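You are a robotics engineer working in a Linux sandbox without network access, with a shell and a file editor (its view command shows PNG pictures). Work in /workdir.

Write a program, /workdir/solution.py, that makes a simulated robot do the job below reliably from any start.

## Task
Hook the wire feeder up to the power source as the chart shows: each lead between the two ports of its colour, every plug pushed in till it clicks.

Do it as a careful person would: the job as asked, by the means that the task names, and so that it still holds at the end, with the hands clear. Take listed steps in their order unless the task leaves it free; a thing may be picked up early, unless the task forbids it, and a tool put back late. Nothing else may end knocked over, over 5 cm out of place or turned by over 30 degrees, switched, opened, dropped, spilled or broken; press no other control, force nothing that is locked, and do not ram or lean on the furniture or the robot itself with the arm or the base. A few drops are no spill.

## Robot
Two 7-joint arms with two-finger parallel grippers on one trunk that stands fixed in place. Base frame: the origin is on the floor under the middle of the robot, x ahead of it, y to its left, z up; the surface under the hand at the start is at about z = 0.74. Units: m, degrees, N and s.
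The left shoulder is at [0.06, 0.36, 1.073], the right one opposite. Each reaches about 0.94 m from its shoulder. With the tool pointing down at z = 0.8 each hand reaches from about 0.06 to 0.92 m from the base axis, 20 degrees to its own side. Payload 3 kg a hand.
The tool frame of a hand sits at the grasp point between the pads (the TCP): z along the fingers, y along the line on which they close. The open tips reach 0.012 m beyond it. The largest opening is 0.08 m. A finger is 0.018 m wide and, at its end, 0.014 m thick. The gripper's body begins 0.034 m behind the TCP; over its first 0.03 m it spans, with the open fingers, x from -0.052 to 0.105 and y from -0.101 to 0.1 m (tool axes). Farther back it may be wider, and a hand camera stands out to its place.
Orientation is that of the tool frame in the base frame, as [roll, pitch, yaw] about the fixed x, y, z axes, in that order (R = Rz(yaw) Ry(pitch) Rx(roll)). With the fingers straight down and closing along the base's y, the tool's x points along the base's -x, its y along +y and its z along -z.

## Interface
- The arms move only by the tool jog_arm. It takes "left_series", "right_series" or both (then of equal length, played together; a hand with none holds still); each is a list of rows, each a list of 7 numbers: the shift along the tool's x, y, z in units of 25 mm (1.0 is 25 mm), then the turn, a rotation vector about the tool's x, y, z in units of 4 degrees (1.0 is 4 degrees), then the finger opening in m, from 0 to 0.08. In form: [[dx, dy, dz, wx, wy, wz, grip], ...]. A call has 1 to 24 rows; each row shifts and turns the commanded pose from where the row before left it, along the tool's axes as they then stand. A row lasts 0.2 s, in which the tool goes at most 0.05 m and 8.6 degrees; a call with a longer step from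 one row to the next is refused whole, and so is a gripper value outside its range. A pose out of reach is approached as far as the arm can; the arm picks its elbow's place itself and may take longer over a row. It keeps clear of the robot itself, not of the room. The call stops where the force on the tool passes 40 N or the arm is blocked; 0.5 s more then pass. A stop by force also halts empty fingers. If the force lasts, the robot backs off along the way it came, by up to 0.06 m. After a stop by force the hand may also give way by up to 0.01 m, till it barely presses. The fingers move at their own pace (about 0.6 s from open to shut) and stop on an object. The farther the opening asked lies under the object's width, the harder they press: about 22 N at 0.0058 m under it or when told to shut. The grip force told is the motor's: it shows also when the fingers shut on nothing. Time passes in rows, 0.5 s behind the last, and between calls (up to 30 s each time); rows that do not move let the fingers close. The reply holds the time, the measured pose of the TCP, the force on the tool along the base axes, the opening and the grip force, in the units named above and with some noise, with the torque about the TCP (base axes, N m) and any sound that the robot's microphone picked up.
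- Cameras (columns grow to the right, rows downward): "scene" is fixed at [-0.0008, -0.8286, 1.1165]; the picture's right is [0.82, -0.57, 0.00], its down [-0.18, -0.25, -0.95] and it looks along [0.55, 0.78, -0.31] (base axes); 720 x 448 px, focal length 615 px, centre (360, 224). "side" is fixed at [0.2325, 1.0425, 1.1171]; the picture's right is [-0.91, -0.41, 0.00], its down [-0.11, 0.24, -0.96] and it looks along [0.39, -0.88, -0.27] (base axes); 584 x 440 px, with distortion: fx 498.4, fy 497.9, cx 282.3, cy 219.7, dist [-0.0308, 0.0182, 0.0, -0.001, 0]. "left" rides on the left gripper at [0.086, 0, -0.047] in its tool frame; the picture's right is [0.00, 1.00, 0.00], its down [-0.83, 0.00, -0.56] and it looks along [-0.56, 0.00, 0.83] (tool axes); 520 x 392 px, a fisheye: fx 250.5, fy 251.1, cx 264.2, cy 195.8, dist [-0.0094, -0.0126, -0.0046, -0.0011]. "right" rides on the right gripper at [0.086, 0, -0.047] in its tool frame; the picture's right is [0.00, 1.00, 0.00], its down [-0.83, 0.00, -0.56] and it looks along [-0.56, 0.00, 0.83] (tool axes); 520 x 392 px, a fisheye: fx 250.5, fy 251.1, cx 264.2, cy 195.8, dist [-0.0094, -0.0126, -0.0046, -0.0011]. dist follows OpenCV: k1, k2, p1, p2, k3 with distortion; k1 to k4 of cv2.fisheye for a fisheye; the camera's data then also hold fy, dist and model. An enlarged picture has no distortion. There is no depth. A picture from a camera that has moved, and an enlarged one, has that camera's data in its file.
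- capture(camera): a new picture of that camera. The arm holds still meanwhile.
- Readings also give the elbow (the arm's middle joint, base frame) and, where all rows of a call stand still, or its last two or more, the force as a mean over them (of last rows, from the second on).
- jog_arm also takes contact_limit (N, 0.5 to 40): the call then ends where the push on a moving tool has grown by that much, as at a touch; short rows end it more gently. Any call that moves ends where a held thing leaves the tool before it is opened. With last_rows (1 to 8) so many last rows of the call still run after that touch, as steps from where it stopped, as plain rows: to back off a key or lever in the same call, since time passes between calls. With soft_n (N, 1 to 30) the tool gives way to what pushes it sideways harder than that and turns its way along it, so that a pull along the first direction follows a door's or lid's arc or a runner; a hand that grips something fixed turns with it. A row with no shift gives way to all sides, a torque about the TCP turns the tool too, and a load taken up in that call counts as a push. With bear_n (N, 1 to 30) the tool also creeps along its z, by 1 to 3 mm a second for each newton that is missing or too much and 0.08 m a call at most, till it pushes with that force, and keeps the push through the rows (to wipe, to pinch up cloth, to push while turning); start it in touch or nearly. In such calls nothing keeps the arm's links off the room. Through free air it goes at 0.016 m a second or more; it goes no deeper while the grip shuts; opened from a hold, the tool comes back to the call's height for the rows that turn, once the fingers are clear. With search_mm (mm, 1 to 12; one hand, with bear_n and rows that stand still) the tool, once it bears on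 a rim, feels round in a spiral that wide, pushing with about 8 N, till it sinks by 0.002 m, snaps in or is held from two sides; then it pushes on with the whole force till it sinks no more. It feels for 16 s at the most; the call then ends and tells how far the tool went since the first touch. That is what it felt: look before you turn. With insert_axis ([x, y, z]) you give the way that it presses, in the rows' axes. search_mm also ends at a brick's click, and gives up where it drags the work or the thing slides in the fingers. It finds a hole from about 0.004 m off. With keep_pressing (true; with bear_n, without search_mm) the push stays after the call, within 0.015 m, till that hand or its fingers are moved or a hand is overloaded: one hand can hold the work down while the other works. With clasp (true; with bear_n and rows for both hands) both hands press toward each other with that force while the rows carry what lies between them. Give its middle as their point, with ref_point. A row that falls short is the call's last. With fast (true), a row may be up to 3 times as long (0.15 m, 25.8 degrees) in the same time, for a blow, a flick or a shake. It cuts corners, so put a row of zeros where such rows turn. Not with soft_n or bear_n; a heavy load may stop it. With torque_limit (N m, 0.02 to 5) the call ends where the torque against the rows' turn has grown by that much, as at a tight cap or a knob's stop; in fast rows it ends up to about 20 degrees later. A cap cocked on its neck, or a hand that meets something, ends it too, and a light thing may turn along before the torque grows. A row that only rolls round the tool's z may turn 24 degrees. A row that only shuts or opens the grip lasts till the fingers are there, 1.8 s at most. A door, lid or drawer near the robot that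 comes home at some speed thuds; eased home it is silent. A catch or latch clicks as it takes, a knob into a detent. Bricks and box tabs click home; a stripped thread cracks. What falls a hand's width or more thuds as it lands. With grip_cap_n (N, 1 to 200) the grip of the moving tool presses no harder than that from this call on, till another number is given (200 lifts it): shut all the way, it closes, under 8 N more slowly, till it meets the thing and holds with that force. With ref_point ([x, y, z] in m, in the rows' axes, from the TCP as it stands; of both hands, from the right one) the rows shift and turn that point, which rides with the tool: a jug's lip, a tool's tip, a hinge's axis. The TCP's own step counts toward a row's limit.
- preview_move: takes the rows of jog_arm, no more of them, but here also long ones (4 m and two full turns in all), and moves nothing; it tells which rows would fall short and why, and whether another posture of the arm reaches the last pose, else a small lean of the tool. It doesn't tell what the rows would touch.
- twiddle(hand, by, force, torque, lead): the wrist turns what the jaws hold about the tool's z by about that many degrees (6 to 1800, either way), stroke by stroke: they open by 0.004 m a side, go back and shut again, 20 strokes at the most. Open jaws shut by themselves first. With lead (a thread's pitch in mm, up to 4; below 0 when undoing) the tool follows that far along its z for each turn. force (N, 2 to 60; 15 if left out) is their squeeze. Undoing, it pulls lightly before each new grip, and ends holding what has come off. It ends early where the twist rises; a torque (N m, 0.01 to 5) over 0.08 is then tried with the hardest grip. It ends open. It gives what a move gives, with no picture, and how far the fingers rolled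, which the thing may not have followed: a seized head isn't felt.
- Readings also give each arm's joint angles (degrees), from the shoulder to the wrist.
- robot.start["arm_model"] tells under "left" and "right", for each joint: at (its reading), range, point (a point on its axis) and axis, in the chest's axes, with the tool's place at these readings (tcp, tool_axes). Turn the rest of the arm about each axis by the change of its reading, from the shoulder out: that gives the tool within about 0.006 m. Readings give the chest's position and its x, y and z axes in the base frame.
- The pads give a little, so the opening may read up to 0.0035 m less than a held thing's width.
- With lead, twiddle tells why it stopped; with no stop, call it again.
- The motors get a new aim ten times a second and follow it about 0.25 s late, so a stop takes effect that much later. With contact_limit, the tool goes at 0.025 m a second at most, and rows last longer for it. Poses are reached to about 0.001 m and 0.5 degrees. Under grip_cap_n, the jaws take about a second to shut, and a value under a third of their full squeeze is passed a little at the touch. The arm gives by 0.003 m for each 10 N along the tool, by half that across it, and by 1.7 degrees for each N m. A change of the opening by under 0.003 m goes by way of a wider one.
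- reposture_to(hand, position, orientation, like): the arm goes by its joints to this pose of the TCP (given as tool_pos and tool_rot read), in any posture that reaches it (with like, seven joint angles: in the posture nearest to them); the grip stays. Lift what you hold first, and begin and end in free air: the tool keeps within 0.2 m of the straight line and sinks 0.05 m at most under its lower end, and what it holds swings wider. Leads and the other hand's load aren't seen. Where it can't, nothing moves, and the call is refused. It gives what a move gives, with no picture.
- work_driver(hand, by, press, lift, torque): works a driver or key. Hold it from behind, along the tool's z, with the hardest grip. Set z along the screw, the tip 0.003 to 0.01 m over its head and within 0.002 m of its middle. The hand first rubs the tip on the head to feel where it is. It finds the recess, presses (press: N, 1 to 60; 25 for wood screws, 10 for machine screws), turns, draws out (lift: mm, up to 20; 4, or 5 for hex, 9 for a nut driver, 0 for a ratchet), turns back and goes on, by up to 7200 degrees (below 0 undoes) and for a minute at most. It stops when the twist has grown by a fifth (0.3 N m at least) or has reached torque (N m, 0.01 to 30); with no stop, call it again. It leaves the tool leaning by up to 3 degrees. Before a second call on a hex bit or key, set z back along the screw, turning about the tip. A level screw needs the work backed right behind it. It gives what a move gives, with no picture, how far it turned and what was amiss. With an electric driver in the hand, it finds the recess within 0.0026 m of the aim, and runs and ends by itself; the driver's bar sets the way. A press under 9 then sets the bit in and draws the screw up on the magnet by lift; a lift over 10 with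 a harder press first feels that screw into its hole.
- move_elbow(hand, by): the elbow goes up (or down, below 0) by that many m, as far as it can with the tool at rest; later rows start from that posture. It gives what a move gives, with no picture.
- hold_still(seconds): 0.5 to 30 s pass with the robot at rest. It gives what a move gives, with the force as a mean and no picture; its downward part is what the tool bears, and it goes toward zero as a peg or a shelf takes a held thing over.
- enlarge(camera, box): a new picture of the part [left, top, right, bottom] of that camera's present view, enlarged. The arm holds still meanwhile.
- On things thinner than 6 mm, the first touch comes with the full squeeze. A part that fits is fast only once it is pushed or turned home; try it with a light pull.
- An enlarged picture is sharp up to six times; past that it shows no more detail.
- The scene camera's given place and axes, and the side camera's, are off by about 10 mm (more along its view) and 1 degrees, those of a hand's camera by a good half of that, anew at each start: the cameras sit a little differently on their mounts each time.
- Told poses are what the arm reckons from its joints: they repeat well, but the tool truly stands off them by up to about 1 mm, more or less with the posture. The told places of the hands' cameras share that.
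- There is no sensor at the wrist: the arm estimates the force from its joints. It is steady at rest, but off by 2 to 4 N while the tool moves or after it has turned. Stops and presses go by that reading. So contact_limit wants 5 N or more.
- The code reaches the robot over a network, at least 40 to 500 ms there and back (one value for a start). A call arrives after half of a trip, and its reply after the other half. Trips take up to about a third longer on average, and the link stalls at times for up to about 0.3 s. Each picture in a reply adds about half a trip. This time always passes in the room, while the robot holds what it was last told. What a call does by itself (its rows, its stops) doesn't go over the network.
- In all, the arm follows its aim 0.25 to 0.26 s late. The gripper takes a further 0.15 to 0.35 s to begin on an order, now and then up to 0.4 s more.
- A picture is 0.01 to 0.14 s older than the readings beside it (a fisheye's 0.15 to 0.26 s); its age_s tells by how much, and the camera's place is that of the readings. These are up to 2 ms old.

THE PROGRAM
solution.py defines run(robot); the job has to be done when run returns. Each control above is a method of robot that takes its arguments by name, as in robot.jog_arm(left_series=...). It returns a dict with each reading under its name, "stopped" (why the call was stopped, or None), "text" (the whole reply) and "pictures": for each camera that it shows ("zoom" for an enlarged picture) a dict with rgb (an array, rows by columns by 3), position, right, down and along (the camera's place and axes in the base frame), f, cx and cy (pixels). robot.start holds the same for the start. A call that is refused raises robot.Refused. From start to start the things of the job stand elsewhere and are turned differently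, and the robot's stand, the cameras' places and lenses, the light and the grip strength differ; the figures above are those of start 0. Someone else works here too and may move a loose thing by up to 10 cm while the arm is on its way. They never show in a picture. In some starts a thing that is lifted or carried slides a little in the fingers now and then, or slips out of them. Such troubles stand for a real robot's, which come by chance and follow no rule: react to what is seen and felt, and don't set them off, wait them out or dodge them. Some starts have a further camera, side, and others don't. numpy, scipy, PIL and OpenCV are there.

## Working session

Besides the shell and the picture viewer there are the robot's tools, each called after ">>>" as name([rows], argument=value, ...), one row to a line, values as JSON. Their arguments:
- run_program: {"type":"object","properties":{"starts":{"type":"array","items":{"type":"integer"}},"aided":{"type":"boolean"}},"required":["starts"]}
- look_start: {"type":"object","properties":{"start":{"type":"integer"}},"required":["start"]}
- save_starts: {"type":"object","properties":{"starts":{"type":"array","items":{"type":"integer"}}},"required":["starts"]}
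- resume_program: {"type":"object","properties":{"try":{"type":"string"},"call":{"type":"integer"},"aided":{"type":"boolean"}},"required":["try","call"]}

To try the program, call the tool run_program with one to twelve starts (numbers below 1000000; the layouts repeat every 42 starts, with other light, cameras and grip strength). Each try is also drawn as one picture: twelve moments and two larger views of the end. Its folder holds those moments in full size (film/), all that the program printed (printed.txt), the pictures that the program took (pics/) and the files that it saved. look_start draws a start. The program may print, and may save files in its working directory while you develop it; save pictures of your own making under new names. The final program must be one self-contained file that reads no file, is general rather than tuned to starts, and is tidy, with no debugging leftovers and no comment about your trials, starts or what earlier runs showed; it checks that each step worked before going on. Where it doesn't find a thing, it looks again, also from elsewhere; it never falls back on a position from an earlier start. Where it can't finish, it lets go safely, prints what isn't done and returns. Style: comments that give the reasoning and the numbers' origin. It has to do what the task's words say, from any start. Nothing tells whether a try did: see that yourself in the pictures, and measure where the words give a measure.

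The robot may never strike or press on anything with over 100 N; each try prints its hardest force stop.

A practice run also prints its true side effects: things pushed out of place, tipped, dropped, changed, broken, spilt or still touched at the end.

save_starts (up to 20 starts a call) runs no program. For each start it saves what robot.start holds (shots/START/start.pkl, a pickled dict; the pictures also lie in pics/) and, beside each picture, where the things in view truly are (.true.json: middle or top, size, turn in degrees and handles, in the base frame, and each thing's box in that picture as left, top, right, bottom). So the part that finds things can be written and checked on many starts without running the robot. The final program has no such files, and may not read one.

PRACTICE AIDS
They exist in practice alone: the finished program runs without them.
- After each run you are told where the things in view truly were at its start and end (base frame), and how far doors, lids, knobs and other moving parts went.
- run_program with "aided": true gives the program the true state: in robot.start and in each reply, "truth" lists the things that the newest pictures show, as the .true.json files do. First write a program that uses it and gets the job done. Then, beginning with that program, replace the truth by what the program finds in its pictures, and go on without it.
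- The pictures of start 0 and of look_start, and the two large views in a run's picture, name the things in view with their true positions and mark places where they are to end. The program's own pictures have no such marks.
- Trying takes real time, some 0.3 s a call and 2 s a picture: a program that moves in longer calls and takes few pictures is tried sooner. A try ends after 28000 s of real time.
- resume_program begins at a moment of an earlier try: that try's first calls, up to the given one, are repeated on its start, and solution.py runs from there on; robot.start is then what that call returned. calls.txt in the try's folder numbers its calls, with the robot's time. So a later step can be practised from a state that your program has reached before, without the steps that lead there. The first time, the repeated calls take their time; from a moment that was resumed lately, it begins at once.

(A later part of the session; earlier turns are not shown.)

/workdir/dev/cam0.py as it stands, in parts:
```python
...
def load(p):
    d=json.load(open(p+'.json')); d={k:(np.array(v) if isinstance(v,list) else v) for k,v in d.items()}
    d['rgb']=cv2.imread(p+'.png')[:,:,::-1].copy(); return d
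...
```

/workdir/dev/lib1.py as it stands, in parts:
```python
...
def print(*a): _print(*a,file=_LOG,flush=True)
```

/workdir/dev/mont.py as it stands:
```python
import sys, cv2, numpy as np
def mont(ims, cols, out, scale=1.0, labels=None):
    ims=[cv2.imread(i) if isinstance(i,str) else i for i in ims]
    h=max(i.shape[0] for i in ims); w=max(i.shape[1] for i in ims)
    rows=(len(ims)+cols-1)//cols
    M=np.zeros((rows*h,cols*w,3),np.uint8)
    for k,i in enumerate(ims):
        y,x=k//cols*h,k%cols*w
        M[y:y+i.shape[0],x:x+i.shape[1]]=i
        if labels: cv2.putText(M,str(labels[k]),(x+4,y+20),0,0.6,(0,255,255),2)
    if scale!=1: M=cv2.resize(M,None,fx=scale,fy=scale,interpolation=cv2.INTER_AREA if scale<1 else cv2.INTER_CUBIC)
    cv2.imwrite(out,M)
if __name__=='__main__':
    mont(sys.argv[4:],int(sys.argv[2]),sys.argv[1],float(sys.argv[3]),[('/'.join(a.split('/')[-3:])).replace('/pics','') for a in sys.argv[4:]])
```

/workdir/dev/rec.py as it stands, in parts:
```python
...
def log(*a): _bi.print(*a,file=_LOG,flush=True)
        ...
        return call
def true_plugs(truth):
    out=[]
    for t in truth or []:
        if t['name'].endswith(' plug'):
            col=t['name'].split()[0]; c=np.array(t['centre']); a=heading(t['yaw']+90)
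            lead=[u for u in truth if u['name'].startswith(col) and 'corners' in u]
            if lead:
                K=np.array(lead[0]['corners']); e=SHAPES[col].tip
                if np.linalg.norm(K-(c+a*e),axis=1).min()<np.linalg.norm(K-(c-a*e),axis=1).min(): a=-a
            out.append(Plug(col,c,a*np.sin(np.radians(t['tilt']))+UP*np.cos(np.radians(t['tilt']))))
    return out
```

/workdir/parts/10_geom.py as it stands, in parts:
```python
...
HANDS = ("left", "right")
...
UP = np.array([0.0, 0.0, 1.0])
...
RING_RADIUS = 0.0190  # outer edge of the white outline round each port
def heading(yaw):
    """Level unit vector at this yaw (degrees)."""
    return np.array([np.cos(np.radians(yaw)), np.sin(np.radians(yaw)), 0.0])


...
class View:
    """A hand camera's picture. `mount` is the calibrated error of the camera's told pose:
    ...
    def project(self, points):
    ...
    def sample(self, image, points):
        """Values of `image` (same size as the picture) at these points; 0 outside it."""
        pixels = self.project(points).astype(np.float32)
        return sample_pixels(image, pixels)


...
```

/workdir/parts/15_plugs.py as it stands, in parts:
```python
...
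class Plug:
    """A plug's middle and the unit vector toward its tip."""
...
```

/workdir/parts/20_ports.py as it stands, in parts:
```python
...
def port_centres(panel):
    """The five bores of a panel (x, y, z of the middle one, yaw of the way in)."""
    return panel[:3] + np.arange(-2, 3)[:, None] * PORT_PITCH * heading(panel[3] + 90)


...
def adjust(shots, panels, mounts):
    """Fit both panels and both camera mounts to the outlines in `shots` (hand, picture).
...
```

>>> run_program(starts=[0,1,2,3,4,5,6,7], aided=true)

```text
start 0: the program ran to its end; ended at 460 s after 383 calls; force stops 1, the hardest at 40 N; side effects: none; picture: runs/008_start0/film.png
truly, at the start (base frame, m): blue water hose middle [0.369, 0.22, 0.744]; blue plug middle [0.505, 0.276, 0.749], turned -93.0 degrees; blue plug middle [0.5, 0.152, 0.749], turned -93.0 degrees; black welding cable middle [0.358, 0.043, 0.743]; black plug middle [0.494, 0.097, 0.752], turned -94.0 degrees; black plug middle [0.487, -0.027, 0.753], turned -93.0 degrees; red water hose middle [0.471, -0.033, 0.745]; red plug middle [0.602, 0.037, 0.749], turned -87.0 degrees; red plug middle [0.609, -0.087, 0.749], turned -87.0 degrees; grey control lead middle [0.418, -0.223, 0.745]; grey plug middle [0.519, -0.118, 0.751], turned -69.0 degrees; grey plug middle [0.563, -0.234, 0.751], turned -69.0 degrees; green gas hose middle [0.373, -0.302, 0.747]; green plug middle [0.516, -0.325, 0.749], turned -127.0 degrees; green plug middle [0.449, -0.432, 0.749], turned -122.0 degrees; power source middle [0.874, 0.132, 0.886], turned -88.0 degrees
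truly, at the end (base frame, m): blue water hose middle [0.512, -0.123, 0.757]; blue plug middle [0.56, 0.076, 0.753], turned -49.0 degrees; blue plug middle [0.665, -0.257, 0.784], turned -90.0 degrees; black welding cable middle [0.558, 0.054, 0.766]; black plug middle [0.656, 0.221, 0.784], turned -87.0 degrees; black plug middle [0.661, -0.109, 0.784], turned -91.0 degrees; red water hose middle [0.518, 0.047, 0.745]; red plug middle [0.631, 0.033, 0.75], turned -136.0 degrees; red plug middle [0.629, -0.078, 0.75], turned -127.0 degrees; grey control lead middle [0.538, 0.052, 0.759]; grey plug middle [0.658, 0.171, 0.783], turned -86.0 degrees; grey plug middle [0.66, -0.061, 0.782], turned -91.0 degrees; green gas hose middle [0.548, -0.02, 0.767]; green plug middle [0.663, 0.123, 0.783], turned -87.0 degrees; green plug middle [0.664, -0.159, 0.784], turned -90.0 degrees; wire feeder middle [0.875, -0.159, 0.866], turned -90.0 degrees
done 7

start 1: the program ran to its end; ended at 472 s after 368 calls; force stops 13, the hardest at 70 N; side effects: none; picture: runs/008_start1/film.png
truly, at the start (base frame, m): blue water hose middle [0.297, 0.302, 0.745]; blue plug middle [0.443, 0.28, 0.749], turned -123.0 degrees; blue plug middle [0.375, 0.176, 0.749], turned -123.0 degrees; black welding cable middle [0.267, 0.047, 0.746]; black plug middle [0.401, 0.11, 0.752], turned -90.0 degrees; black plug middle [0.402, -0.014, 0.752], turned -90.0 degrees; red water hose middle [0.276, -0.155, 0.749]; red plug middle [0.396, -0.069, 0.749], turned -77.0 degrees; red plug middle [0.421, -0.19, 0.749], turned -84.0 degrees; grey control lead middle [0.272, -0.163, 0.745]; grey plug middle [0.414, -0.131, 0.751], turned -101.0 degrees; grey plug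 middle [0.387, -0.253, 0.751], turned -102.0 degrees; green gas hose middle [0.403, -0.479, 0.745]; green plug middle [0.546, -0.442, 0.749], turned -100.0 degrees; green plug middle [0.523, -0.564, 0.749], turned -100.0 degrees; power source middle [0.719, 0.029, 0.886], turned -90.0 degrees
truly, at the end (base frame, m): blue water hose middle [0.386, -0.231, 0.769]; blue plug middle [0.435, -0.03, 0.753], turned -30.0 degrees; blue plug middle [0.536, -0.353, 0.784], turned -93.0 degrees; black welding cable middle [0.35, 0.033, 0.755]; black plug middle [0.504, 0.126, 0.784], turned -89.0 degrees; black plug middle [0.44, -0.106, 0.753], turned -108.0 degrees; red water hose middle [0.374, -0.03, 0.753]; red plug middle [0.416, -0.162, 0.752], turned -168.0 degrees; red plug middle [0.457, -0.085, 0.75], turned -100.0 degrees; grey control lead middle [0.404, -0.041, 0.761]; grey plug middle [0.505, 0.076, 0.784], turned -89.0 degrees; grey plug middle [0.542, -0.157, 0.783], turned -92.0 degrees; green gas hose middle [0.416, -0.324, 0.759]; green plug middle [0.555, -0.413, 0.749], turned 71.0 degrees; green plug middle [0.541, -0.255, 0.784], turned -93.0 degrees; power source middle [0.719, 0.029, 0.886], turned -90.0 degrees
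done 5

start 2: the program ran to its end; ended at 500 s after 380 calls; force stops 1, the hardest at 40 N; side effects: none; picture: runs/008_start2/film.png
truly, at the start (base frame, m): blue water hose middle [0.45, 0.25, 0.745]; blue plug middle [0.566, 0.343, 0.749], turned -76.0 degrees; blue plug middle [0.595, 0.222, 0.749], turned -76.0 degrees; black welding cable middle [0.437, 0.019, 0.748]; black plug middle [0.576, 0.062, 0.752], turned -94.0 degrees; black plug middle [0.564, -0.061, 0.752], turned -100.0 degrees; red water hose middle [0.444, -0.058, 0.745]; red plug middle [0.579, 0.004, 0.749], turned -92.0 degrees; red plug middle [0.578, -0.121, 0.749], turned -89.0 degrees; grey control lead middle [0.395, -0.269, 0.745]; grey plug middle [0.506, -0.175, 0.751], turned -75.0 degrees; grey plug middle [0.539, -0.295, 0.751], turned -75.0 degrees; green gas hose middle [0.426, -0.478, 0.745]; green plug middle [0.551, -0.401, 0.749], turned -83.0 degrees; green plug middle [0.566, -0.524, 0.749], turned -83.0 degrees; power source middle [0.875, 0.069, 0.886], turned -90.0 degrees
truly, at the end (base frame, m): blue water hose middle [0.517, 0.073, 0.774]; blue plug middle [0.665, 0.02, 0.784], turned -90.0 degrees; blue plug middle [0.608, 0.201, 0.75], turned 132.0 degrees; black welding cable middle [0.576, 0.001, 0.761]; black plug middle [0.661, 0.166, 0.784], turned -89.0 degrees; black plug middle [0.685, -0.166, 0.784], turned -95.0 degrees; red water hose middle [0.56, -0.143, 0.757]; red plug middle [0.589, 0.074, 0.749], turned 153.0 degrees; red plug middle [0.684, -0.264, 0.784], turned -94.0 degrees; grey control lead middle [0.554, -0.005, 0.762]; grey plug middle [0.661, 0.117, 0.784], turned -89.0 degrees; grey plug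 middle [0.688, -0.117, 0.783], turned -94.0 degrees; green gas hose middle [0.526, -0.117, 0.758]; green plug middle [0.569, 0.076, 0.75], turned -28.0 degrees; green plug middle [0.686, -0.216, 0.784], turned -93.0 degrees; power source middle [0.875, 0.069, 0.886], turned -90.0 degrees
done 7

start 3: the program ran to its end; ended at 454 s after 361 calls; force stops 2, the hardest at 40 N; side effects: none; picture: runs/008_start3/film.png
truly, at the start (base frame, m): blue water hose middle [0.313, 0.227, 0.741]; blue plug middle [0.454, 0.268, 0.749], turned -98.0 degrees; blue plug middle [0.436, 0.145, 0.749], turned -98.0 degrees; black welding cable middle [0.321, 0.135, 0.745]; black plug middle [0.449, 0.211, 0.752], turned -83.0 degrees; black plug middle [0.46, 0.088, 0.752], turned -85.0 degrees; red water hose middle [0.415, -0.009, 0.745]; red plug middle [0.549, 0.055, 0.749], turned -89.0 degrees; red plug middle [0.55, -0.069, 0.749], turned -89.0 degrees; grey control lead middle [0.428, -0.215, 0.745]; grey plug middle [0.556, -0.144, 0.751], turned -86.0 degrees; grey plug middle [0.563, -0.269, 0.751], turned -84.0 degrees; green gas hose middle [0.489, -0.34, 0.746]; green plug middle [0.634, -0.358, 0.749], turned -121.0 degrees; green plug middle [0.569, -0.464, 0.749], turned -122.0 degrees; power source middle [0.825, 0.119, 0.886], turned -90.0 degrees
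truly, at the end (base frame, m): blue water hose middle [0.458, -0.123, 0.758]; blue plug middle [0.506, 0.078, 0.751], turned -49.0 degrees; blue plug middle [0.609, -0.26, 0.784], turned -94.0 degrees; black welding cable middle [0.513, 0.054, 0.761]; black plug middle [0.611, 0.217, 0.784], turned -89.0 degrees; black plug middle [0.613, -0.112, 0.783], turned -95.0 degrees; red water hose middle [0.421, -0.005, 0.749]; red plug middle [0.515, 0.025, 0.75], turned -99.0 degrees; red plug middle [0.576, -0.077, 0.751], turned -128.0 degrees; grey control lead middle [0.507, 0.012, 0.753]; grey plug middle [0.611, 0.168, 0.783], turned -90.0 degrees; grey plug middle [0.579, -0.2, 0.751], turned -147.0 degrees; green gas hose middle [0.523, -0.159, 0.755]; green plug middle [0.575, -0.307, 0.749], turned -169.0 degrees; green plug middle [0.614, -0.162, 0.784], turned -93.0 degrees; power source middle [0.825, 0.119, 0.886], turned -90.0 degrees
done 5

start 4: the program ran to its end; ended at 480 s after 363 calls; force stops 4, the hardest at 40 N; side effects: none; picture: runs/008_start4/film.png
truly, at the start (base frame, m): blue water hose middle [0.51, 0.323, 0.745]; blue plug middle [0.64, 0.395, 0.749], turned -86.0 degrees; blue plug middle [0.648, 0.271, 0.749], turned -86.0 degrees; black welding cable middle [0.411, 0.055, 0.747]; black plug middle [0.56, 0.064, 0.752], turned -114.0 degrees; black plug middle [0.496, -0.08, 0.753], turned -126.0 degrees; red water hose middle [0.471, -0.088, 0.745]; red plug middle [0.607, -0.034, 0.749], turned -98.0 degrees; red plug middle [0.602, -0.159, 0.749], turned -91.0 degrees; grey control lead middle [0.407, -0.29, 0.745]; grey plug middle [0.505, -0.182, 0.751], turned -67.0 degrees; grey plug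 middle [0.552, -0.296, 0.751], turned -67.0 degrees; green gas hose middle [0.547, -0.422, 0.745]; green plug middle [0.69, -0.386, 0.749], turned -101.0 degrees; green plug middle [0.667, -0.508, 0.749], turned -101.0 degrees; power source middle [0.883, 0.079, 0.886], turned -90.0 degrees
truly, at the end (base frame, m): blue water hose middle [0.51, 0.323, 0.745]; blue plug middle [0.64, 0.395, 0.749], turned -86.0 degrees; blue plug middle [0.648, 0.271, 0.749], turned -86.0 degrees; black welding cable middle [0.465, 0.025, 0.746]; black plug middle [0.564, 0.183, 0.753], turned -62.0 degrees; black plug middle [0.559, -0.165, 0.753], turned -153.0 degrees; red water hose middle [0.466, -0.142, 0.747]; red plug middle [0.618, -0.053, 0.75], turned -72.0 degrees; red plug middle [0.567, -0.267, 0.75], turned -108.0 degrees; grey control lead middle [0.415, -0.198, 0.751]; grey plug middle [0.541, -0.055, 0.751], turned -93.0 degrees; grey plug middle [0.515, -0.33, 0.751], turned -95.0 degrees; green gas hose middle [0.548, -0.422, 0.745]; green plug middle [0.691, -0.386, 0.749], turned -101.0 degrees; green plug middle [0.667, -0.508, 0.749], turned -101.0 degrees; power source middle [0.883, 0.079, 0.886], turned -90.0 degrees
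done 0

start 5: the program ran to its end; ended at 509 s after 408 calls; force stops 14, the hardest at 60 N; side effects: none; picture: runs/008_start5/film.png
truly, at the start (base frame, m): blue water hose middle [0.406, 0.173, 0.745]; blue plug middle [0.542, 0.231, 0.749], turned -92.0 degrees; blue plug middle [0.538, 0.107, 0.749], turned -92.0 degrees; black welding cable middle [0.345, 0.085, 0.748]; black plug middle [0.473, 0.161, 0.752], turned -85.0 degrees; black plug middle [0.484, 0.037, 0.752], turned -85.0 degrees; red water hose middle [0.417, -0.078, 0.747]; red plug middle [0.551, -0.009, 0.749], turned -84.0 degrees; red plug middle [0.551, -0.132, 0.749], turned -86.0 degrees; grey control lead middle [0.411, -0.186, 0.745]; grey plug middle [0.556, -0.201, 0.751], turned -121.0 degrees; grey plug middle [0.492, -0.307, 0.751], turned -121.0 degrees; green gas hose middle [0.389, -0.394, 0.745]; green plug middle [0.536, -0.4, 0.749], turned -117.0 degrees; green plug middle [0.479, -0.51, 0.749], turned -117.0 degrees; power source middle [0.839, 0.085, 0.886], turned -87.0 degrees
truly, at the end (base frame, m): blue water hose middle [0.408, 0.029, 0.749]; blue plug middle [0.536, 0.013, 0.751], turned 107.0 degrees; blue plug middle [0.546, 0.067, 0.75], turned 89.0 degrees; black welding cable middle [0.533, 0.004, 0.762]; black plug middle [0.62, 0.172, 0.783], turned -86.0 degrees; black plug middle [0.646, -0.159, 0.783], turned -93.0 degrees; red water hose middle [0.522, -0.163, 0.756]; red plug middle [0.629, -0.142, 0.751], turned -148.0 degrees; red plug middle [0.647, -0.258, 0.784], turned -92.0 degrees; grey control lead middle [0.498, -0.023, 0.762]; grey plug middle [0.622, 0.124, 0.783], turned -87.0 degrees; grey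 plug middle [0.569, -0.141, 0.755], turned -80.0 degrees; green gas hose middle [0.523, -0.065, 0.762]; green plug middle [0.628, 0.075, 0.784], turned -87.0 degrees; green plug middle [0.648, -0.209, 0.784], turned -92.0 degrees; power source middle [0.839, 0.085, 0.886], turned -87.0 degrees
done 6

start 6: the program ran to its end; ended at 662 s after 414 calls; force stops 5, the hardest at 48 N; side effects: hook gas lead is still touched; picture: runs/008_start6/film.png
truly, at the start (base frame, m): blue water hose middle [0.468, 0.27, 0.745]; blue plug middle [0.615, 0.253, 0.749], turned -121.0 degrees; blue plug middle [0.551, 0.147, 0.749], turned -121.0 degrees; black welding cable middle [0.479, -0.025, 0.746]; black plug middle [0.596, 0.065, 0.752], turned -77.0 degrees; black plug middle [0.623, -0.056, 0.752], turned -77.0 degrees; red water hose middle [0.5, -0.161, 0.745]; red plug middle [0.643, -0.123, 0.749], turned -100.0 degrees; red plug middle [0.621, -0.245, 0.749], turned -100.0 degrees; grey control lead middle [0.491, -0.347, 0.745]; grey plug middle [0.624, -0.289, 0.751], turned -92.0 degrees; grey plug middle [0.62, -0.413, 0.751], turned -92.0 degrees; green gas hose middle [0.507, -0.483, 0.745]; green plug middle [0.653, -0.468, 0.749], turned -109.0 degrees; green plug middle [0.612, -0.585, 0.749], turned -109.0 degrees
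truly, at the end (base frame, m): blue water hose middle [0.468, 0.27, 0.745]; blue plug middle [0.615, 0.253, 0.749], turned -121.0 degrees; blue plug middle [0.551, 0.147, 0.749], turned -121.0 degrees; black welding cable middle [0.551, -0.197, 0.757]; black plug middle [0.56, 0.002, 0.753], turned -29.0 degrees; black plug middle [0.71, -0.247, 0.783], turned -91.0 degrees; red water hose middle [0.562, -0.21, 0.753]; red plug middle [0.732, -0.129, 0.784], turned -82.0 degrees; red plug middle [0.611, -0.382, 0.75], turned -135.0 degrees; grey control lead middle [0.559, -0.141, 0.757]; grey plug middle [0.631, 0.015, 0.751], turned -45.0 degrees; grey plug middle [0.714, -0.197, 0.783], turned -92.0 degrees; green gas hose middle [0.672, -0.146, 0.847]; green plug middle [0.718, -0.091, 0.774], turned 178.0 degrees; green plug middle [0.711, -0.294, 0.784], turned -94.0 degrees; wire feeder middle [0.924, -0.303, 0.866], turned -92.0 degrees
done 2

start 7: the program ran to its end; ended at 470 s after 375 calls; force stops 5, the hardest at 44 N; side effects: none; picture: runs/008_start7/film.png
truly, at the start (base frame, m): blue water hose middle [0.463, 0.132, 0.745]; blue plug middle [0.57, 0.235, 0.749], turned -71.0 degrees; blue plug middle [0.611, 0.118, 0.749], turned -71.0 degrees; black welding cable middle [0.453, -0.086, 0.748]; black plug middle [0.599, -0.052, 0.752], turned -96.0 degrees; black plug middle [0.571, -0.171, 0.752], turned -101.0 degrees; red water hose middle [0.501, -0.13, 0.745]; red plug middle [0.649, -0.106, 0.749], turned -105.0 degrees; red plug middle [0.612, -0.225, 0.749], turned -105.0 degrees; grey control lead middle [0.48, -0.354, 0.745]; grey plug middle [0.609, -0.286, 0.751], turned -88.0 degrees; grey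 plug middle [0.614, -0.41, 0.751], turned -88.0 degrees; green gas hose middle [0.643, -0.575, 0.745]; green plug middle [0.751, -0.476, 0.749], turned -72.0 degrees; green plug middle [0.789, -0.594, 0.749], turned -72.0 degrees
truly, at the end (base frame, m): blue water hose middle [0.562, -0.276, 0.757]; blue plug middle [0.608, -0.073, 0.75], turned -43.0 degrees; blue plug middle [0.715, -0.406, 0.784], turned -90.0 degrees; black welding cable middle [0.611, -0.097, 0.762]; black plug middle [0.711, 0.066, 0.784], turned -89.0 degrees; black plug middle [0.711, -0.259, 0.784], turned -91.0 degrees; red water hose middle [0.63, -0.238, 0.776]; red plug middle [0.717, -0.179, 0.769], turned -134.0 degrees; red plug middle [0.715, -0.357, 0.784], turned -90.0 degrees; grey control lead middle [0.59, -0.097, 0.761]; grey plug middle [0.711, 0.018, 0.784], turned -90.0 degrees; grey plug middle [0.711, -0.21, 0.783], turned -90.0 degrees; green gas hose middle [0.564, -0.432, 0.746]; green plug middle [0.746, -0.451, 0.749], turned 95.0 degrees; green plug middle [0.603, -0.288, 0.758], turned 131.0 degrees; wire feeder middle [0.925, -0.309, 0.866], turned -90.0 degrees
done 6
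```

```bash
cd /workdir; df -h . | tail -1; for s in 0 1 2 3 4 5 6 7; do echo "== $s: $(grep -c JOB runs/008_start$s/log.txt) jobs; $(grep -E -o '^(GONE|NOREACH|BLOCKED|BADGRIP|DROPPED|INSERT False|END.*)' runs/008_start$s/log.txt | sort | uniq -c | tr -s ' \n' ' ')"; done
```

```text
/dev/vda        252G  2.3G   79G   3% /
== 0: 17 jobs;  6 BADGRIP 9 BLOCKED 1 END 7 4 INSERT False 
== 1: 17 jobs;  8 BADGRIP 10 BLOCKED 1 END 5 4 INSERT False 
== 2: 17 jobs;  6 BADGRIP 2 BLOCKED 1 END 7 4 INSERT False 
== 3: 17 jobs;  8 BADGRIP 11 BLOCKED 1 END 5 4 INSERT False 
== 4: 17 jobs;  3 BADGRIP 4 BLOCKED 1 END 0 1 GONE 11 INSERT False 
== 5: 17 jobs;  4 BADGRIP 8 BLOCKED 1 END 6 7 INSERT False 
== 6: 17 jobs;  3 BADGRIP 5 BLOCKED 1 DROPPED 1 END 2 8 INSERT False 
== 7: 17 jobs;  7 BADGRIP 10 BLOCKED 1 END 6 4 INSERT False 
```

```bash
cd /workdir; cat > dev/short.sh <<'E'
grep -E '^(JOB|HELD|INSERT|BLOCKED|BADGRIP|DROPPED|GONE)' $1/log.txt | sed -E 's/\[ +/[/g; s/ +/ /g; s/(\.[0-9]{3})[0-9]/\1/g; s/ \[[^]]*\]$//' | tr '\n' ' ' | sed 's/JOB/\n/g' | cut -c1-${2:-200}; echo
E
sh dev/short.sh runs/008_start0 170 | head -13; sh dev/short.sh runs/008_start4 | head -6; grep -h CAL runs/008_start[46]/log.txt; grep -h -o -E "gap 0.024[0-9]* [0-9.]*" runs/008_start?/log.txt -m1 | tr '\n' ' '; python dev/mont.py /tmp/m1.png 3 0.8 $(for s in 0 2 3 5 6 7; do ls runs/008_start$s/film/11*; done)
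```

```text
 26 black 1 right [0.487 -0.027 0.753] -3 2 HELD [-0.3 0.1 0.1] 0 4 22.4 INSERT False -0.6/12 
 47 black 1 right [0.563 -0.091 0.765] 6 -6 HELD [1. -0.4 0.4] 0 -12 21.5 INSERT False -1.9/18 
 68 black 0 left [0.502 0.103 0.753] 42 0 HELD [0.1 -0.4 1. ] 0 0 21.7 INSERT True 3.9/1 5.8/4 8.3/3 11.5/4 13.2/10 14.3/14 18.2/12 18.2/20 
 95 grey 0 left [0.518 -0.126 0.751] 12 0 HELD [-0.6 -0.1 0.5] 0 -2 22.6 INSERT True 2.4/4 5.0/5 6.5/11 9.4/10 11.2/15 
 119 grey 1 right [0.562 -0.185 0.751] -72 0 HELD [0.3 0.2 0.5] 0 0 21.5 INSERT True 3.3/4 5.9/5 7.4/10 9.9/9 12.0/13 12.2/21 
 144 red 1 right [0.629 -0.078 0.75 ] -35 0 BLOCKED BADGRIP 0.0 
 158 red 1 right [0.629 -0.078 0.75 ] -35 0 BLOCKED BADGRIP 0.0 
 172 red 0 left [0.617 0.036 0.75 ] -54 0 BLOCKED BADGRIP 0.0 
 186 red 0 left [0.617 0.036 0.75 ] -54 0 BLOCKED BADGRIP 0.0 
 200 black 1 right [0.556 -0.087 0.753] -50 0 HELD [-0.2 -1. 0.1] -1 0 21.7 INSERT True 1.9/2 5.3/3 8.0/4 10.5/3 12.1/7 13.5/13 17.4/10 17.5/19 
 227 green 0 right [0.516 -0.325 0.749] -38 0 HELD [-0.3 -1. 0.6] 0 0 21.8 INSERT True 1.5/3 4.9/3 7.6/3 10.0/6 11.3/12 14.7/10 16.0/16 
 254 green 1 right [0.472 -0.234 0.749] -90 0 HELD [0.8 -1. -0.1] 0 0 21.8 INSERT True 3.3/1 5.3/5 8.5/4 10.0/8 11.7/13 15.1/9 15.7/16 

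 26 black 0 left [0.56 0.064 0.752] -24 0 HELD [1. 1. -0.3] 0 0 35.9 INSERT False 1.0/7 1.0/18 
 48 black 0 left [0.564 0.181 0.753] 3 0 HELD [0. 0.7 0.7] 0 0 36.6 INSERT False 0.5/7 0.5/17 
 70 black 1 right [0.501 -0.077 0.753] -54 0 HELD [0.3 0.4 1.1] 0 -3 36.1 INSERT False 1.0/11 1.1/22 
 92 black 1 right [0.552 -0.169 0.756] -42 9 BLOCKED HELD [1.3 0.1 0.1] -4 18 36.2 INSERT False -1.4/11 
 114 grey 0 left [0.501 -0.182 0.751] 18 0 HELD [-0.4 2.1 0.7] 0 -1 35.8 INSERT True 1.9/1 4.1/3 6.9/5 8.0/10 10.9/10 12.7/12 12.8/24 
CAL [array([0.687 , 0.0789, 0.7841, 0.1795]), array([ 0.68  , -0.2089,  0.7841,  0.1381])] {'left': array([ 0.0048, -0.0021, -0.0017,  0.0033, -0.0119,  0.006 ]), 'right': array([-0.0053, -0.0035,  0.0025, -0.0027,  0.0059, -0.0035])} 51
CAL [array([ 0.7348, -0.0291,  0.7849,  7.0228]), array([ 0.73  , -0.3084,  0.7849,  0.0096])] {'left': array([ 0.0017, -0.0006, -0.0018, -0.0068, -0.0072,  0.0015]), 'right': array([-0.0033,  0.0012,  0.013 , -0.005 , -0.0037,  0.0074])} 56
gap 0.0241 22.1 gap 0.024 36.0 gap 0.0241 22.7 
```

View /tmp/m1.png

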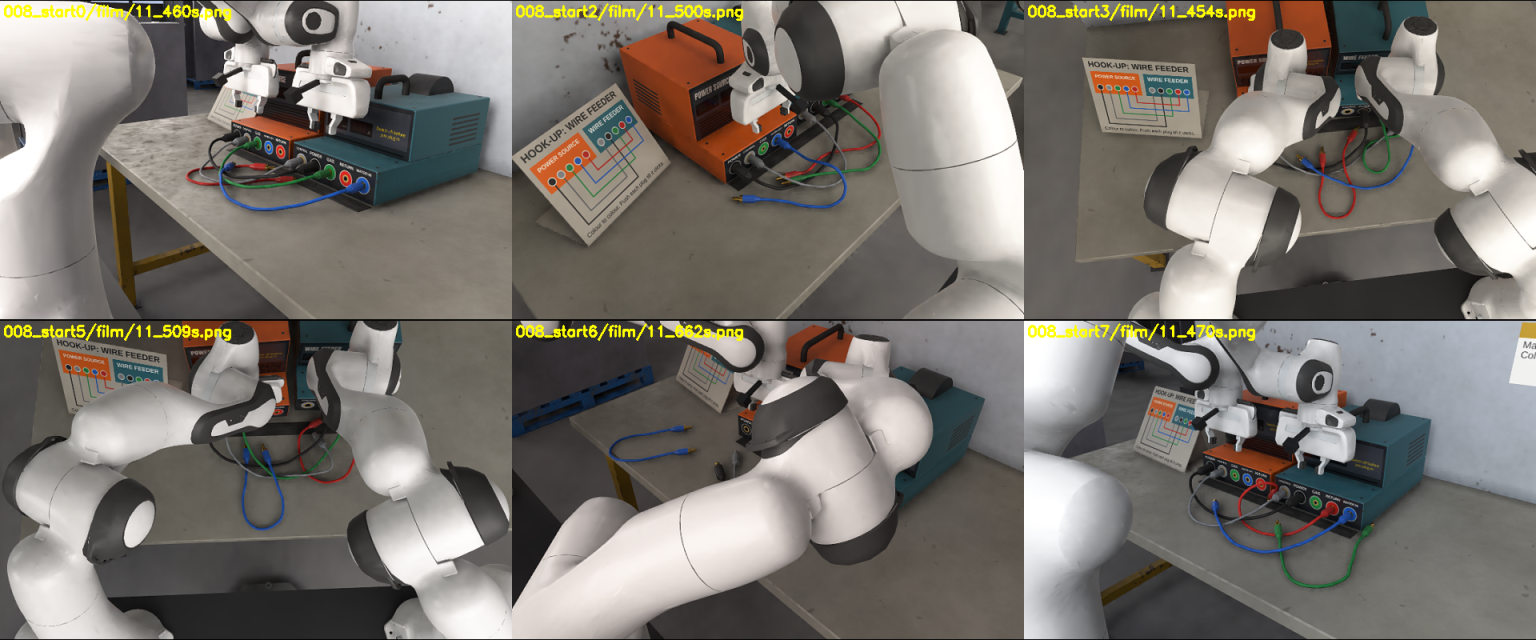

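```bash
cd /workdir; python - <<'E'
s=open('dev/rec.py').read()
s=s.replace("a=heading(t['yaw']+90)\n","a=heading(t['yaw']+90)*np.sin(np.radians(t['tilt']))-UP*np.cos(np.radians(t['tilt']))\n").replace("Plug(col,c,a*np.sin(np.radians(t['tilt']))+UP*np.cos(np.radians(t['tilt'])))","Plug(col,c,a)")
open('dev/rec.py','w').write(s)
E
cat > dev/off.py <<'E'
import glob,pickle,sys,time,os
for _f in sorted(glob.glob('/workdir/parts/*.py')): exec(compile(open(_f).read(),_f,'exec'))
_s=open('/workdir/dev/rec.py').read(); exec(_s[_s.index('def true_plugs'):])
from mont import mont
np.set_printoptions(precision=3,suppress=True,linewidth=180)
def records(run):
    out=[]
    with open(f'/workdir/runs/{run}/rec.pkl','rb') as f:
        while True:
            try: out.append(pickle.load(f))
            except Exception: return out
def pic(r):
    p=dict(r['pic']); p['rgb']=cv2.imdecode(p.pop('png'),1); return p
def cal(R):
    c=[r for r in R if r['kind']=='cal'][-1]; return c['panels'],c['mounts']
def ortho(v,mid,res=0.002,x=(0.06,-0.40),y=(0.55,-0.55),z=0.75):
    xs=np.arange(x[0],x[1],-res)+mid[0]; ys=np.arange(y[0],y[1],-res)+mid[1]
    return v.sample(v.rgb,np.stack(np.broadcast_arrays(xs[:,None],ys[None],z),-1))[:,:,::-1].copy()
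E
cat > /tmp/a.py <<'E'
import sys; sys.path.insert(0,'dev')
from off import *
for s in range(8):
    R=records(f'008_start{s}'); shots=[(r['hand'],pic(r)) for r in R if r['kind']=='pic' and r['tag']=='']
    rough=[r for r in R if r['kind']=='rough'][0]['panels']
    panels,mounts,seen=adjust(shots,rough,{h:np.zeros(6) for h in HANDS})
    E=[np.array([View(p,mounts[h]).project(port_centres(panels[m])[k])-px for _,pp,m,k,px in seen if pp is p]).reshape(-1,2) for h,p in shots]
    print(s,*panels,[len(e) for e in E],np.vstack(E).std().round(2))
R=records('008_start2'); panels,mounts=cal(R); mid=(panels[0]+panels[1])/2
S=[r for r in R if r.get('tag')=='survey']; ims=[]
for a,b in list(zip(S[::2],S[1::2]))[:12]:
    A,B=[ortho(View(pic(r),mounts[r['hand']]),mid) for r in (a,b)]; w=A.shape[1]//2; A[:,w:]=B[:,w:]; ims.append(A)
mont(ims,3,'/tmp/m1.png')
E
python /tmp/a.py
```

```text
0 [0.679 0.124 0.785 2.395] [ 0.681 -0.159  0.785  0.144] [3, 7, 7, 6, 8, 4, 8, 7, 6, 8, 4, 7] 0.16
1 [0.524 0.028 0.785 0.51 ] [ 0.556 -0.255  0.785 -2.981] [0, 4, 4, 5, 7, 3, 9, 7, 4, 8, 3, 4] 0.13
2 [ 0.68   0.069  0.785 -0.139] [ 0.701 -0.216  0.785 -3.498] [0, 2, 4, 4, 8, 3, 6, 7, 5, 7, 4, 6] 0.14
3 [0.63  0.12  0.785 0.095] [ 0.63  -0.163  0.785 -3.339] [5, 2, 6, 5, 9, 5, 5, 6, 4, 9, 4, 6] 0.17
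4 [0.687 0.079 0.784 0.179] [ 0.68  -0.209  0.784  0.138] [0, 3, 1, 4, 6, 3, 5, 4, 5, 8, 5, 7] 0.19
5 [0.644 0.076 0.784 2.781] [ 0.665 -0.209  0.784 -1.749] [0, 6, 1, 3, 7, 2, 5, 7, 5, 8, 6, 6] 0.18
6 [ 0.735 -0.029  0.785  7.023] [ 0.73  -0.308  0.785  0.01 ] [0, 3, 3, 3, 7, 3, 6, 5, 5, 9, 5, 7] 0.12
7 [ 0.73  -0.031  0.785 -0.063] [ 0.73  -0.309  0.785  0.048] [2, 8, 8, 6, 8, 4, 6, 8, 5, 9, 6, 7] 0.17
```

View /tmp/m1.png

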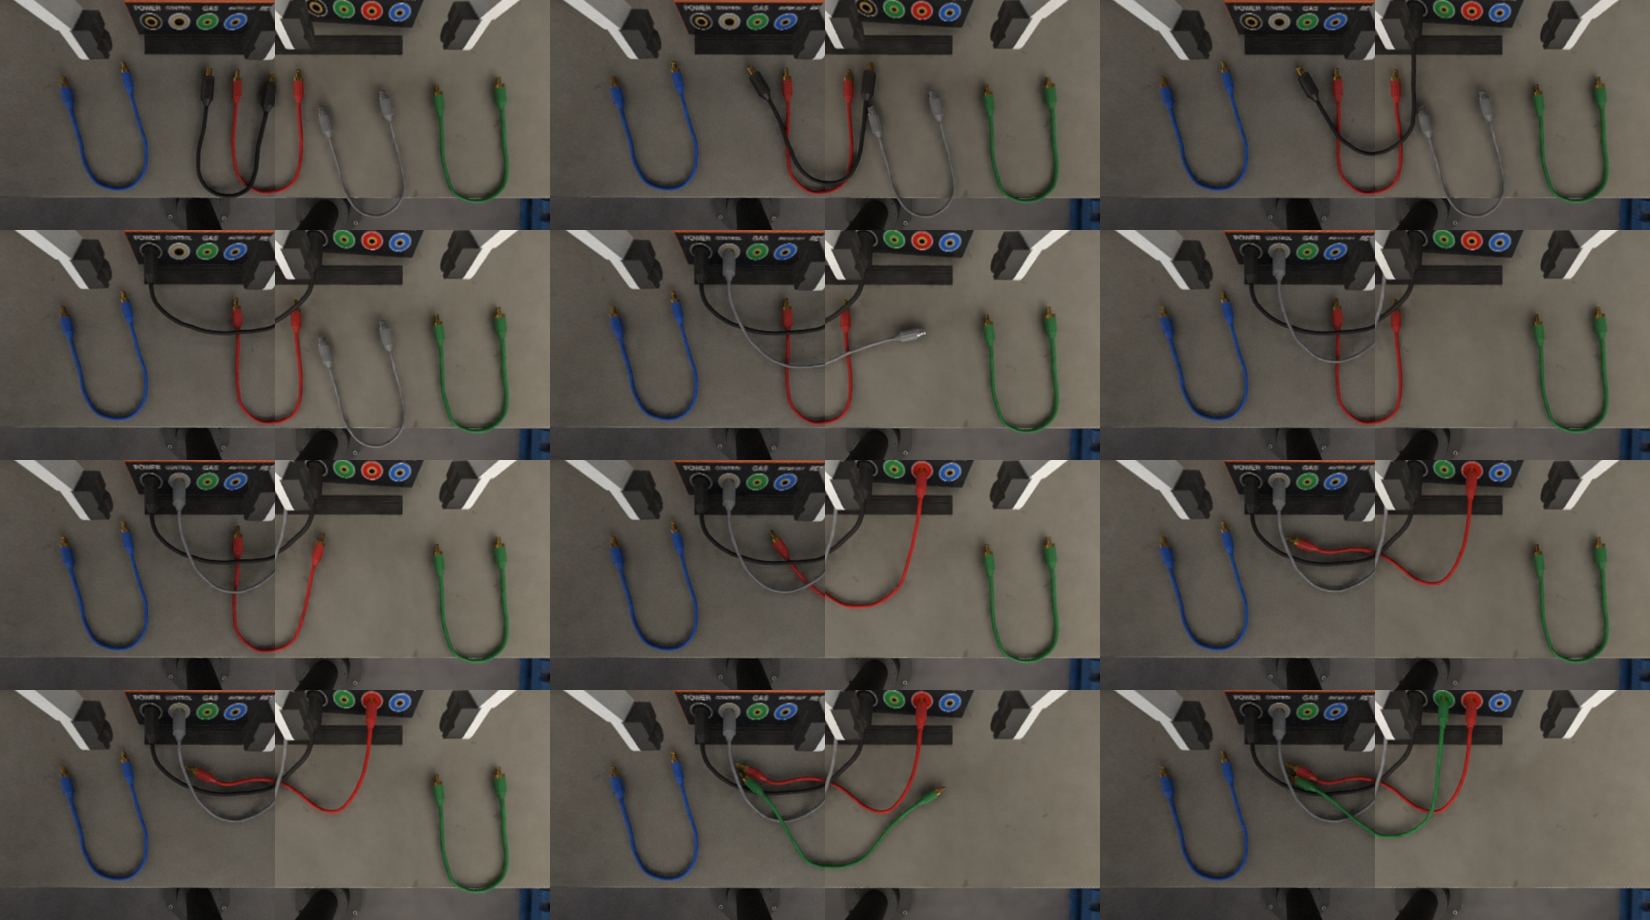

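```bash
cd /workdir; sh dev/short.sh runs/008_start6 170 | head -9; awk '/^JOB 114/,/^SURVEY/' runs/008_start4/log.txt | tail -16 | cut -c1-150 | head -13; grep -h -E "^ [!?]" runs/008_start?/log.txt | sed -E 's/[0-9.]+//g' | cut -c1-200 | sort | uniq -c | sort -rn | head -12
cat > /tmp/a.py <<'E'
import sys; sys.path.insert(0,'dev')
from off import *
ims=[];L=[]
for s in (4,6):
    R=records(f'008_start{s}'); panels,mounts=cal(R)
    for r in [r for r in R if r.get('tag')=='held2'][:6]:
        v=View(pic(r),mounts[r['hand']]); im=v.rgb[:,:,::-1].copy()
        for pn in panels:
            for c in port_centres(pn):
                for a in np.radians(np.arange(0,360,15)): cv2.circle(im,tuple(np.clip(v.project(c+RING_RADIUS*(np.cos(a)*heading(pn[3]+90)+np.sin(a)*UP)),-1e4,1e4).round().astype(int).tolist()),2,(0,255,255),-1)
        ims.append(im); L.append(f"{s} {r['n']}")
mont(ims,6,'/tmp/m1.png',0.55,L)
E
python /tmp/a.py
```

```text
 26 black 1 right [0.623 -0.056 0.752] 13 0 HELD [0.2 -0.1 0.4] 0 0 21.6 INSERT True 3.5/1 6.0/4 8.9/5 11.4/5 12.7/11 16.1/11 17.8/13 18.0/24 
 53 black 0 left [0.602 0.059 0.753] 60 0 HELD [0.2 -0.2 0.8] 1 -1 22.5 INSERT False 4.6/2 5.8/5 8.3/6 11.0/7 11.3/14 12.4/20 14.2/24 
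 80 black 0 left [0.601 0.055 0.753] 55 0 HELD [0.7 -0.1 -0.4] 0 0 22.6 INSERT False 4.6/2 6.4/5 8.2/6 11.7/7 12.1/13 12.9/20 14.0/25 
 107 grey 0 right [0.624 -0.289 0.751] -2 0 HELD [-1.2 0.6 -0.1] 0 0 21.9 INSERT False -1.2/0 -1.2/0 0.0/0 0.0/0 0.6/0 0.6/1 1.4/1 1.5/1 1.7/1 1.7/2 2.7/0 
 138 grey 1 right [0.614 -0.348 0.751] -50 0 BLOCKED BADGRIP 0.0 
 152 grey 1 right [0.614 -0.348 0.751] -50 0 HELD [0.4 0.3 0.4] 0 0 21.8 INSERT True 2.6/3 5.5/5 7.1/10 9.8/10 11.9/13 12.0/23 
 177 grey 0 left [0.586 0.006 0.752] 39 1 BLOCKED HELD [1.4 0.3 1.4] 1 1 22.2 INSERT False 0.8/8 1.0/15 
 200 red 1 right [0.621 -0.246 0.75 ] -10 0 HELD [-0.4 -0.5 1.1] 0 3 22.3 INSERT False 0.3/12 
   . 126 176.4 l [0.6423, 0.1288, 0.7866] [-180.0, 5.0, 180.0] F [0.2, -0.1, 0.5] gap 0.0204 35.8
   . 128 177.5 l [0.6482, 0.1285, 0.786] [-180.0, 5.0, 180.0] F [-0.8, -1.1, 0.4] gap 0.0204 35.4
   . 129 178.3 l [0.6504, 0.1272, 0.786] [-180.0, 5.0, 179.8] F [-2.4, -2.2, 0.0] gap 0.0204 35.7
   . 130 179.2 l [0.6532, 0.1274, 0.7861] [-180.0, 5.0, 179.8] F [-4.5, -1.6, 1.6] gap 0.0204 36.2
   . 131 180.0 l [0.6543, 0.1276, 0.7861] [-180.0, 5.0, 179.8] F [-9.8, -1.2, 3.1] gap 0.0204 36.4
   . 132 180.9 l [0.6572, 0.1273, 0.7862] [-180.0, 4.9, 179.8] F [-10.1, -0.8, 2.5] gap 0.0204 36.5
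   . 133 181.7 l [0.659, 0.1274, 0.7863] [-180.0, 4.9, 179.8] F [-12.2, 0.0, 2.5] gap 0.0204 36.3
 ! 133 ['heard: snap']
   . 134 182.6 l [0.6591, 0.1274, 0.7864] [179.9, 4.6, 179.9] F [-23.4, 2.5, 6.2] gap 0.0204 35.7
INSERT True 1.9/1 4.1/3 6.9/5 8.0/10 10.9/10 12.7/12 12.8/24
   . 135 183.4 l [0.6589, 0.1276, 0.7863] [-179.9, 5.0, 179.7] F [4.0, -3.8, -2.1] gap 0.0204 36.3
   . 136 185.3 l [0.6589, 0.1276, 0.7863] [-179.9, 5.0, 179.7] F [-0.5, 0.3, 0.6] gap 0.0314 0.0
   . 137 186.9 l [0.6582, 0.1283, 0.8681] [179.9, 4.8, -179.9] F [1.2, -0.2, 0.6] gap 0.0314 0.0
     43  !  ["stopped in row  (right hand): the force on the tool changed by as much as was asked; the commanded pose now lies on the row's line, as far along as the tool got"]
     42  !  ['heard: snap']
     37  !  ['stopped in row  (right hand): the force on the tool passed its limit at  N (the readings are from after the stop); the commanded pose is now the measured one']
      8  !  ["stopped in row  (left hand): the force on the tool changed by as much as was asked; the commanded pose now lies on the row's line, as far along as the tool got"]
      7  !  ['stopped in row  (left hand): the force on the tool passed its limit at  N (the readings are from after the stop); the commanded pose is now the measured one']
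      3  !  ['heard: thud']
      2  !  ['stopped in row  (right hand): the held thing left the tool; the commanded pose is now the measured one']
      2  !  ['heard: pop']
      1  !  ['right hand out of reach, approached as far as the arm can: row  (row : the arm is stretched; short by  m and  degrees)']
      1  !  ['right hand out of reach, approached as far as the arm can: row  (row : joint ,  at its end ( is at the shoulder); short by  m and  degrees)']
      1  !  ['heard: snap', 'stopped in row  (right hand): the force on the tool passed its limit at  N (the readings are from after the stop); the commanded pose is now the measured one']
      1  !  ['heard: pop, thud']
```

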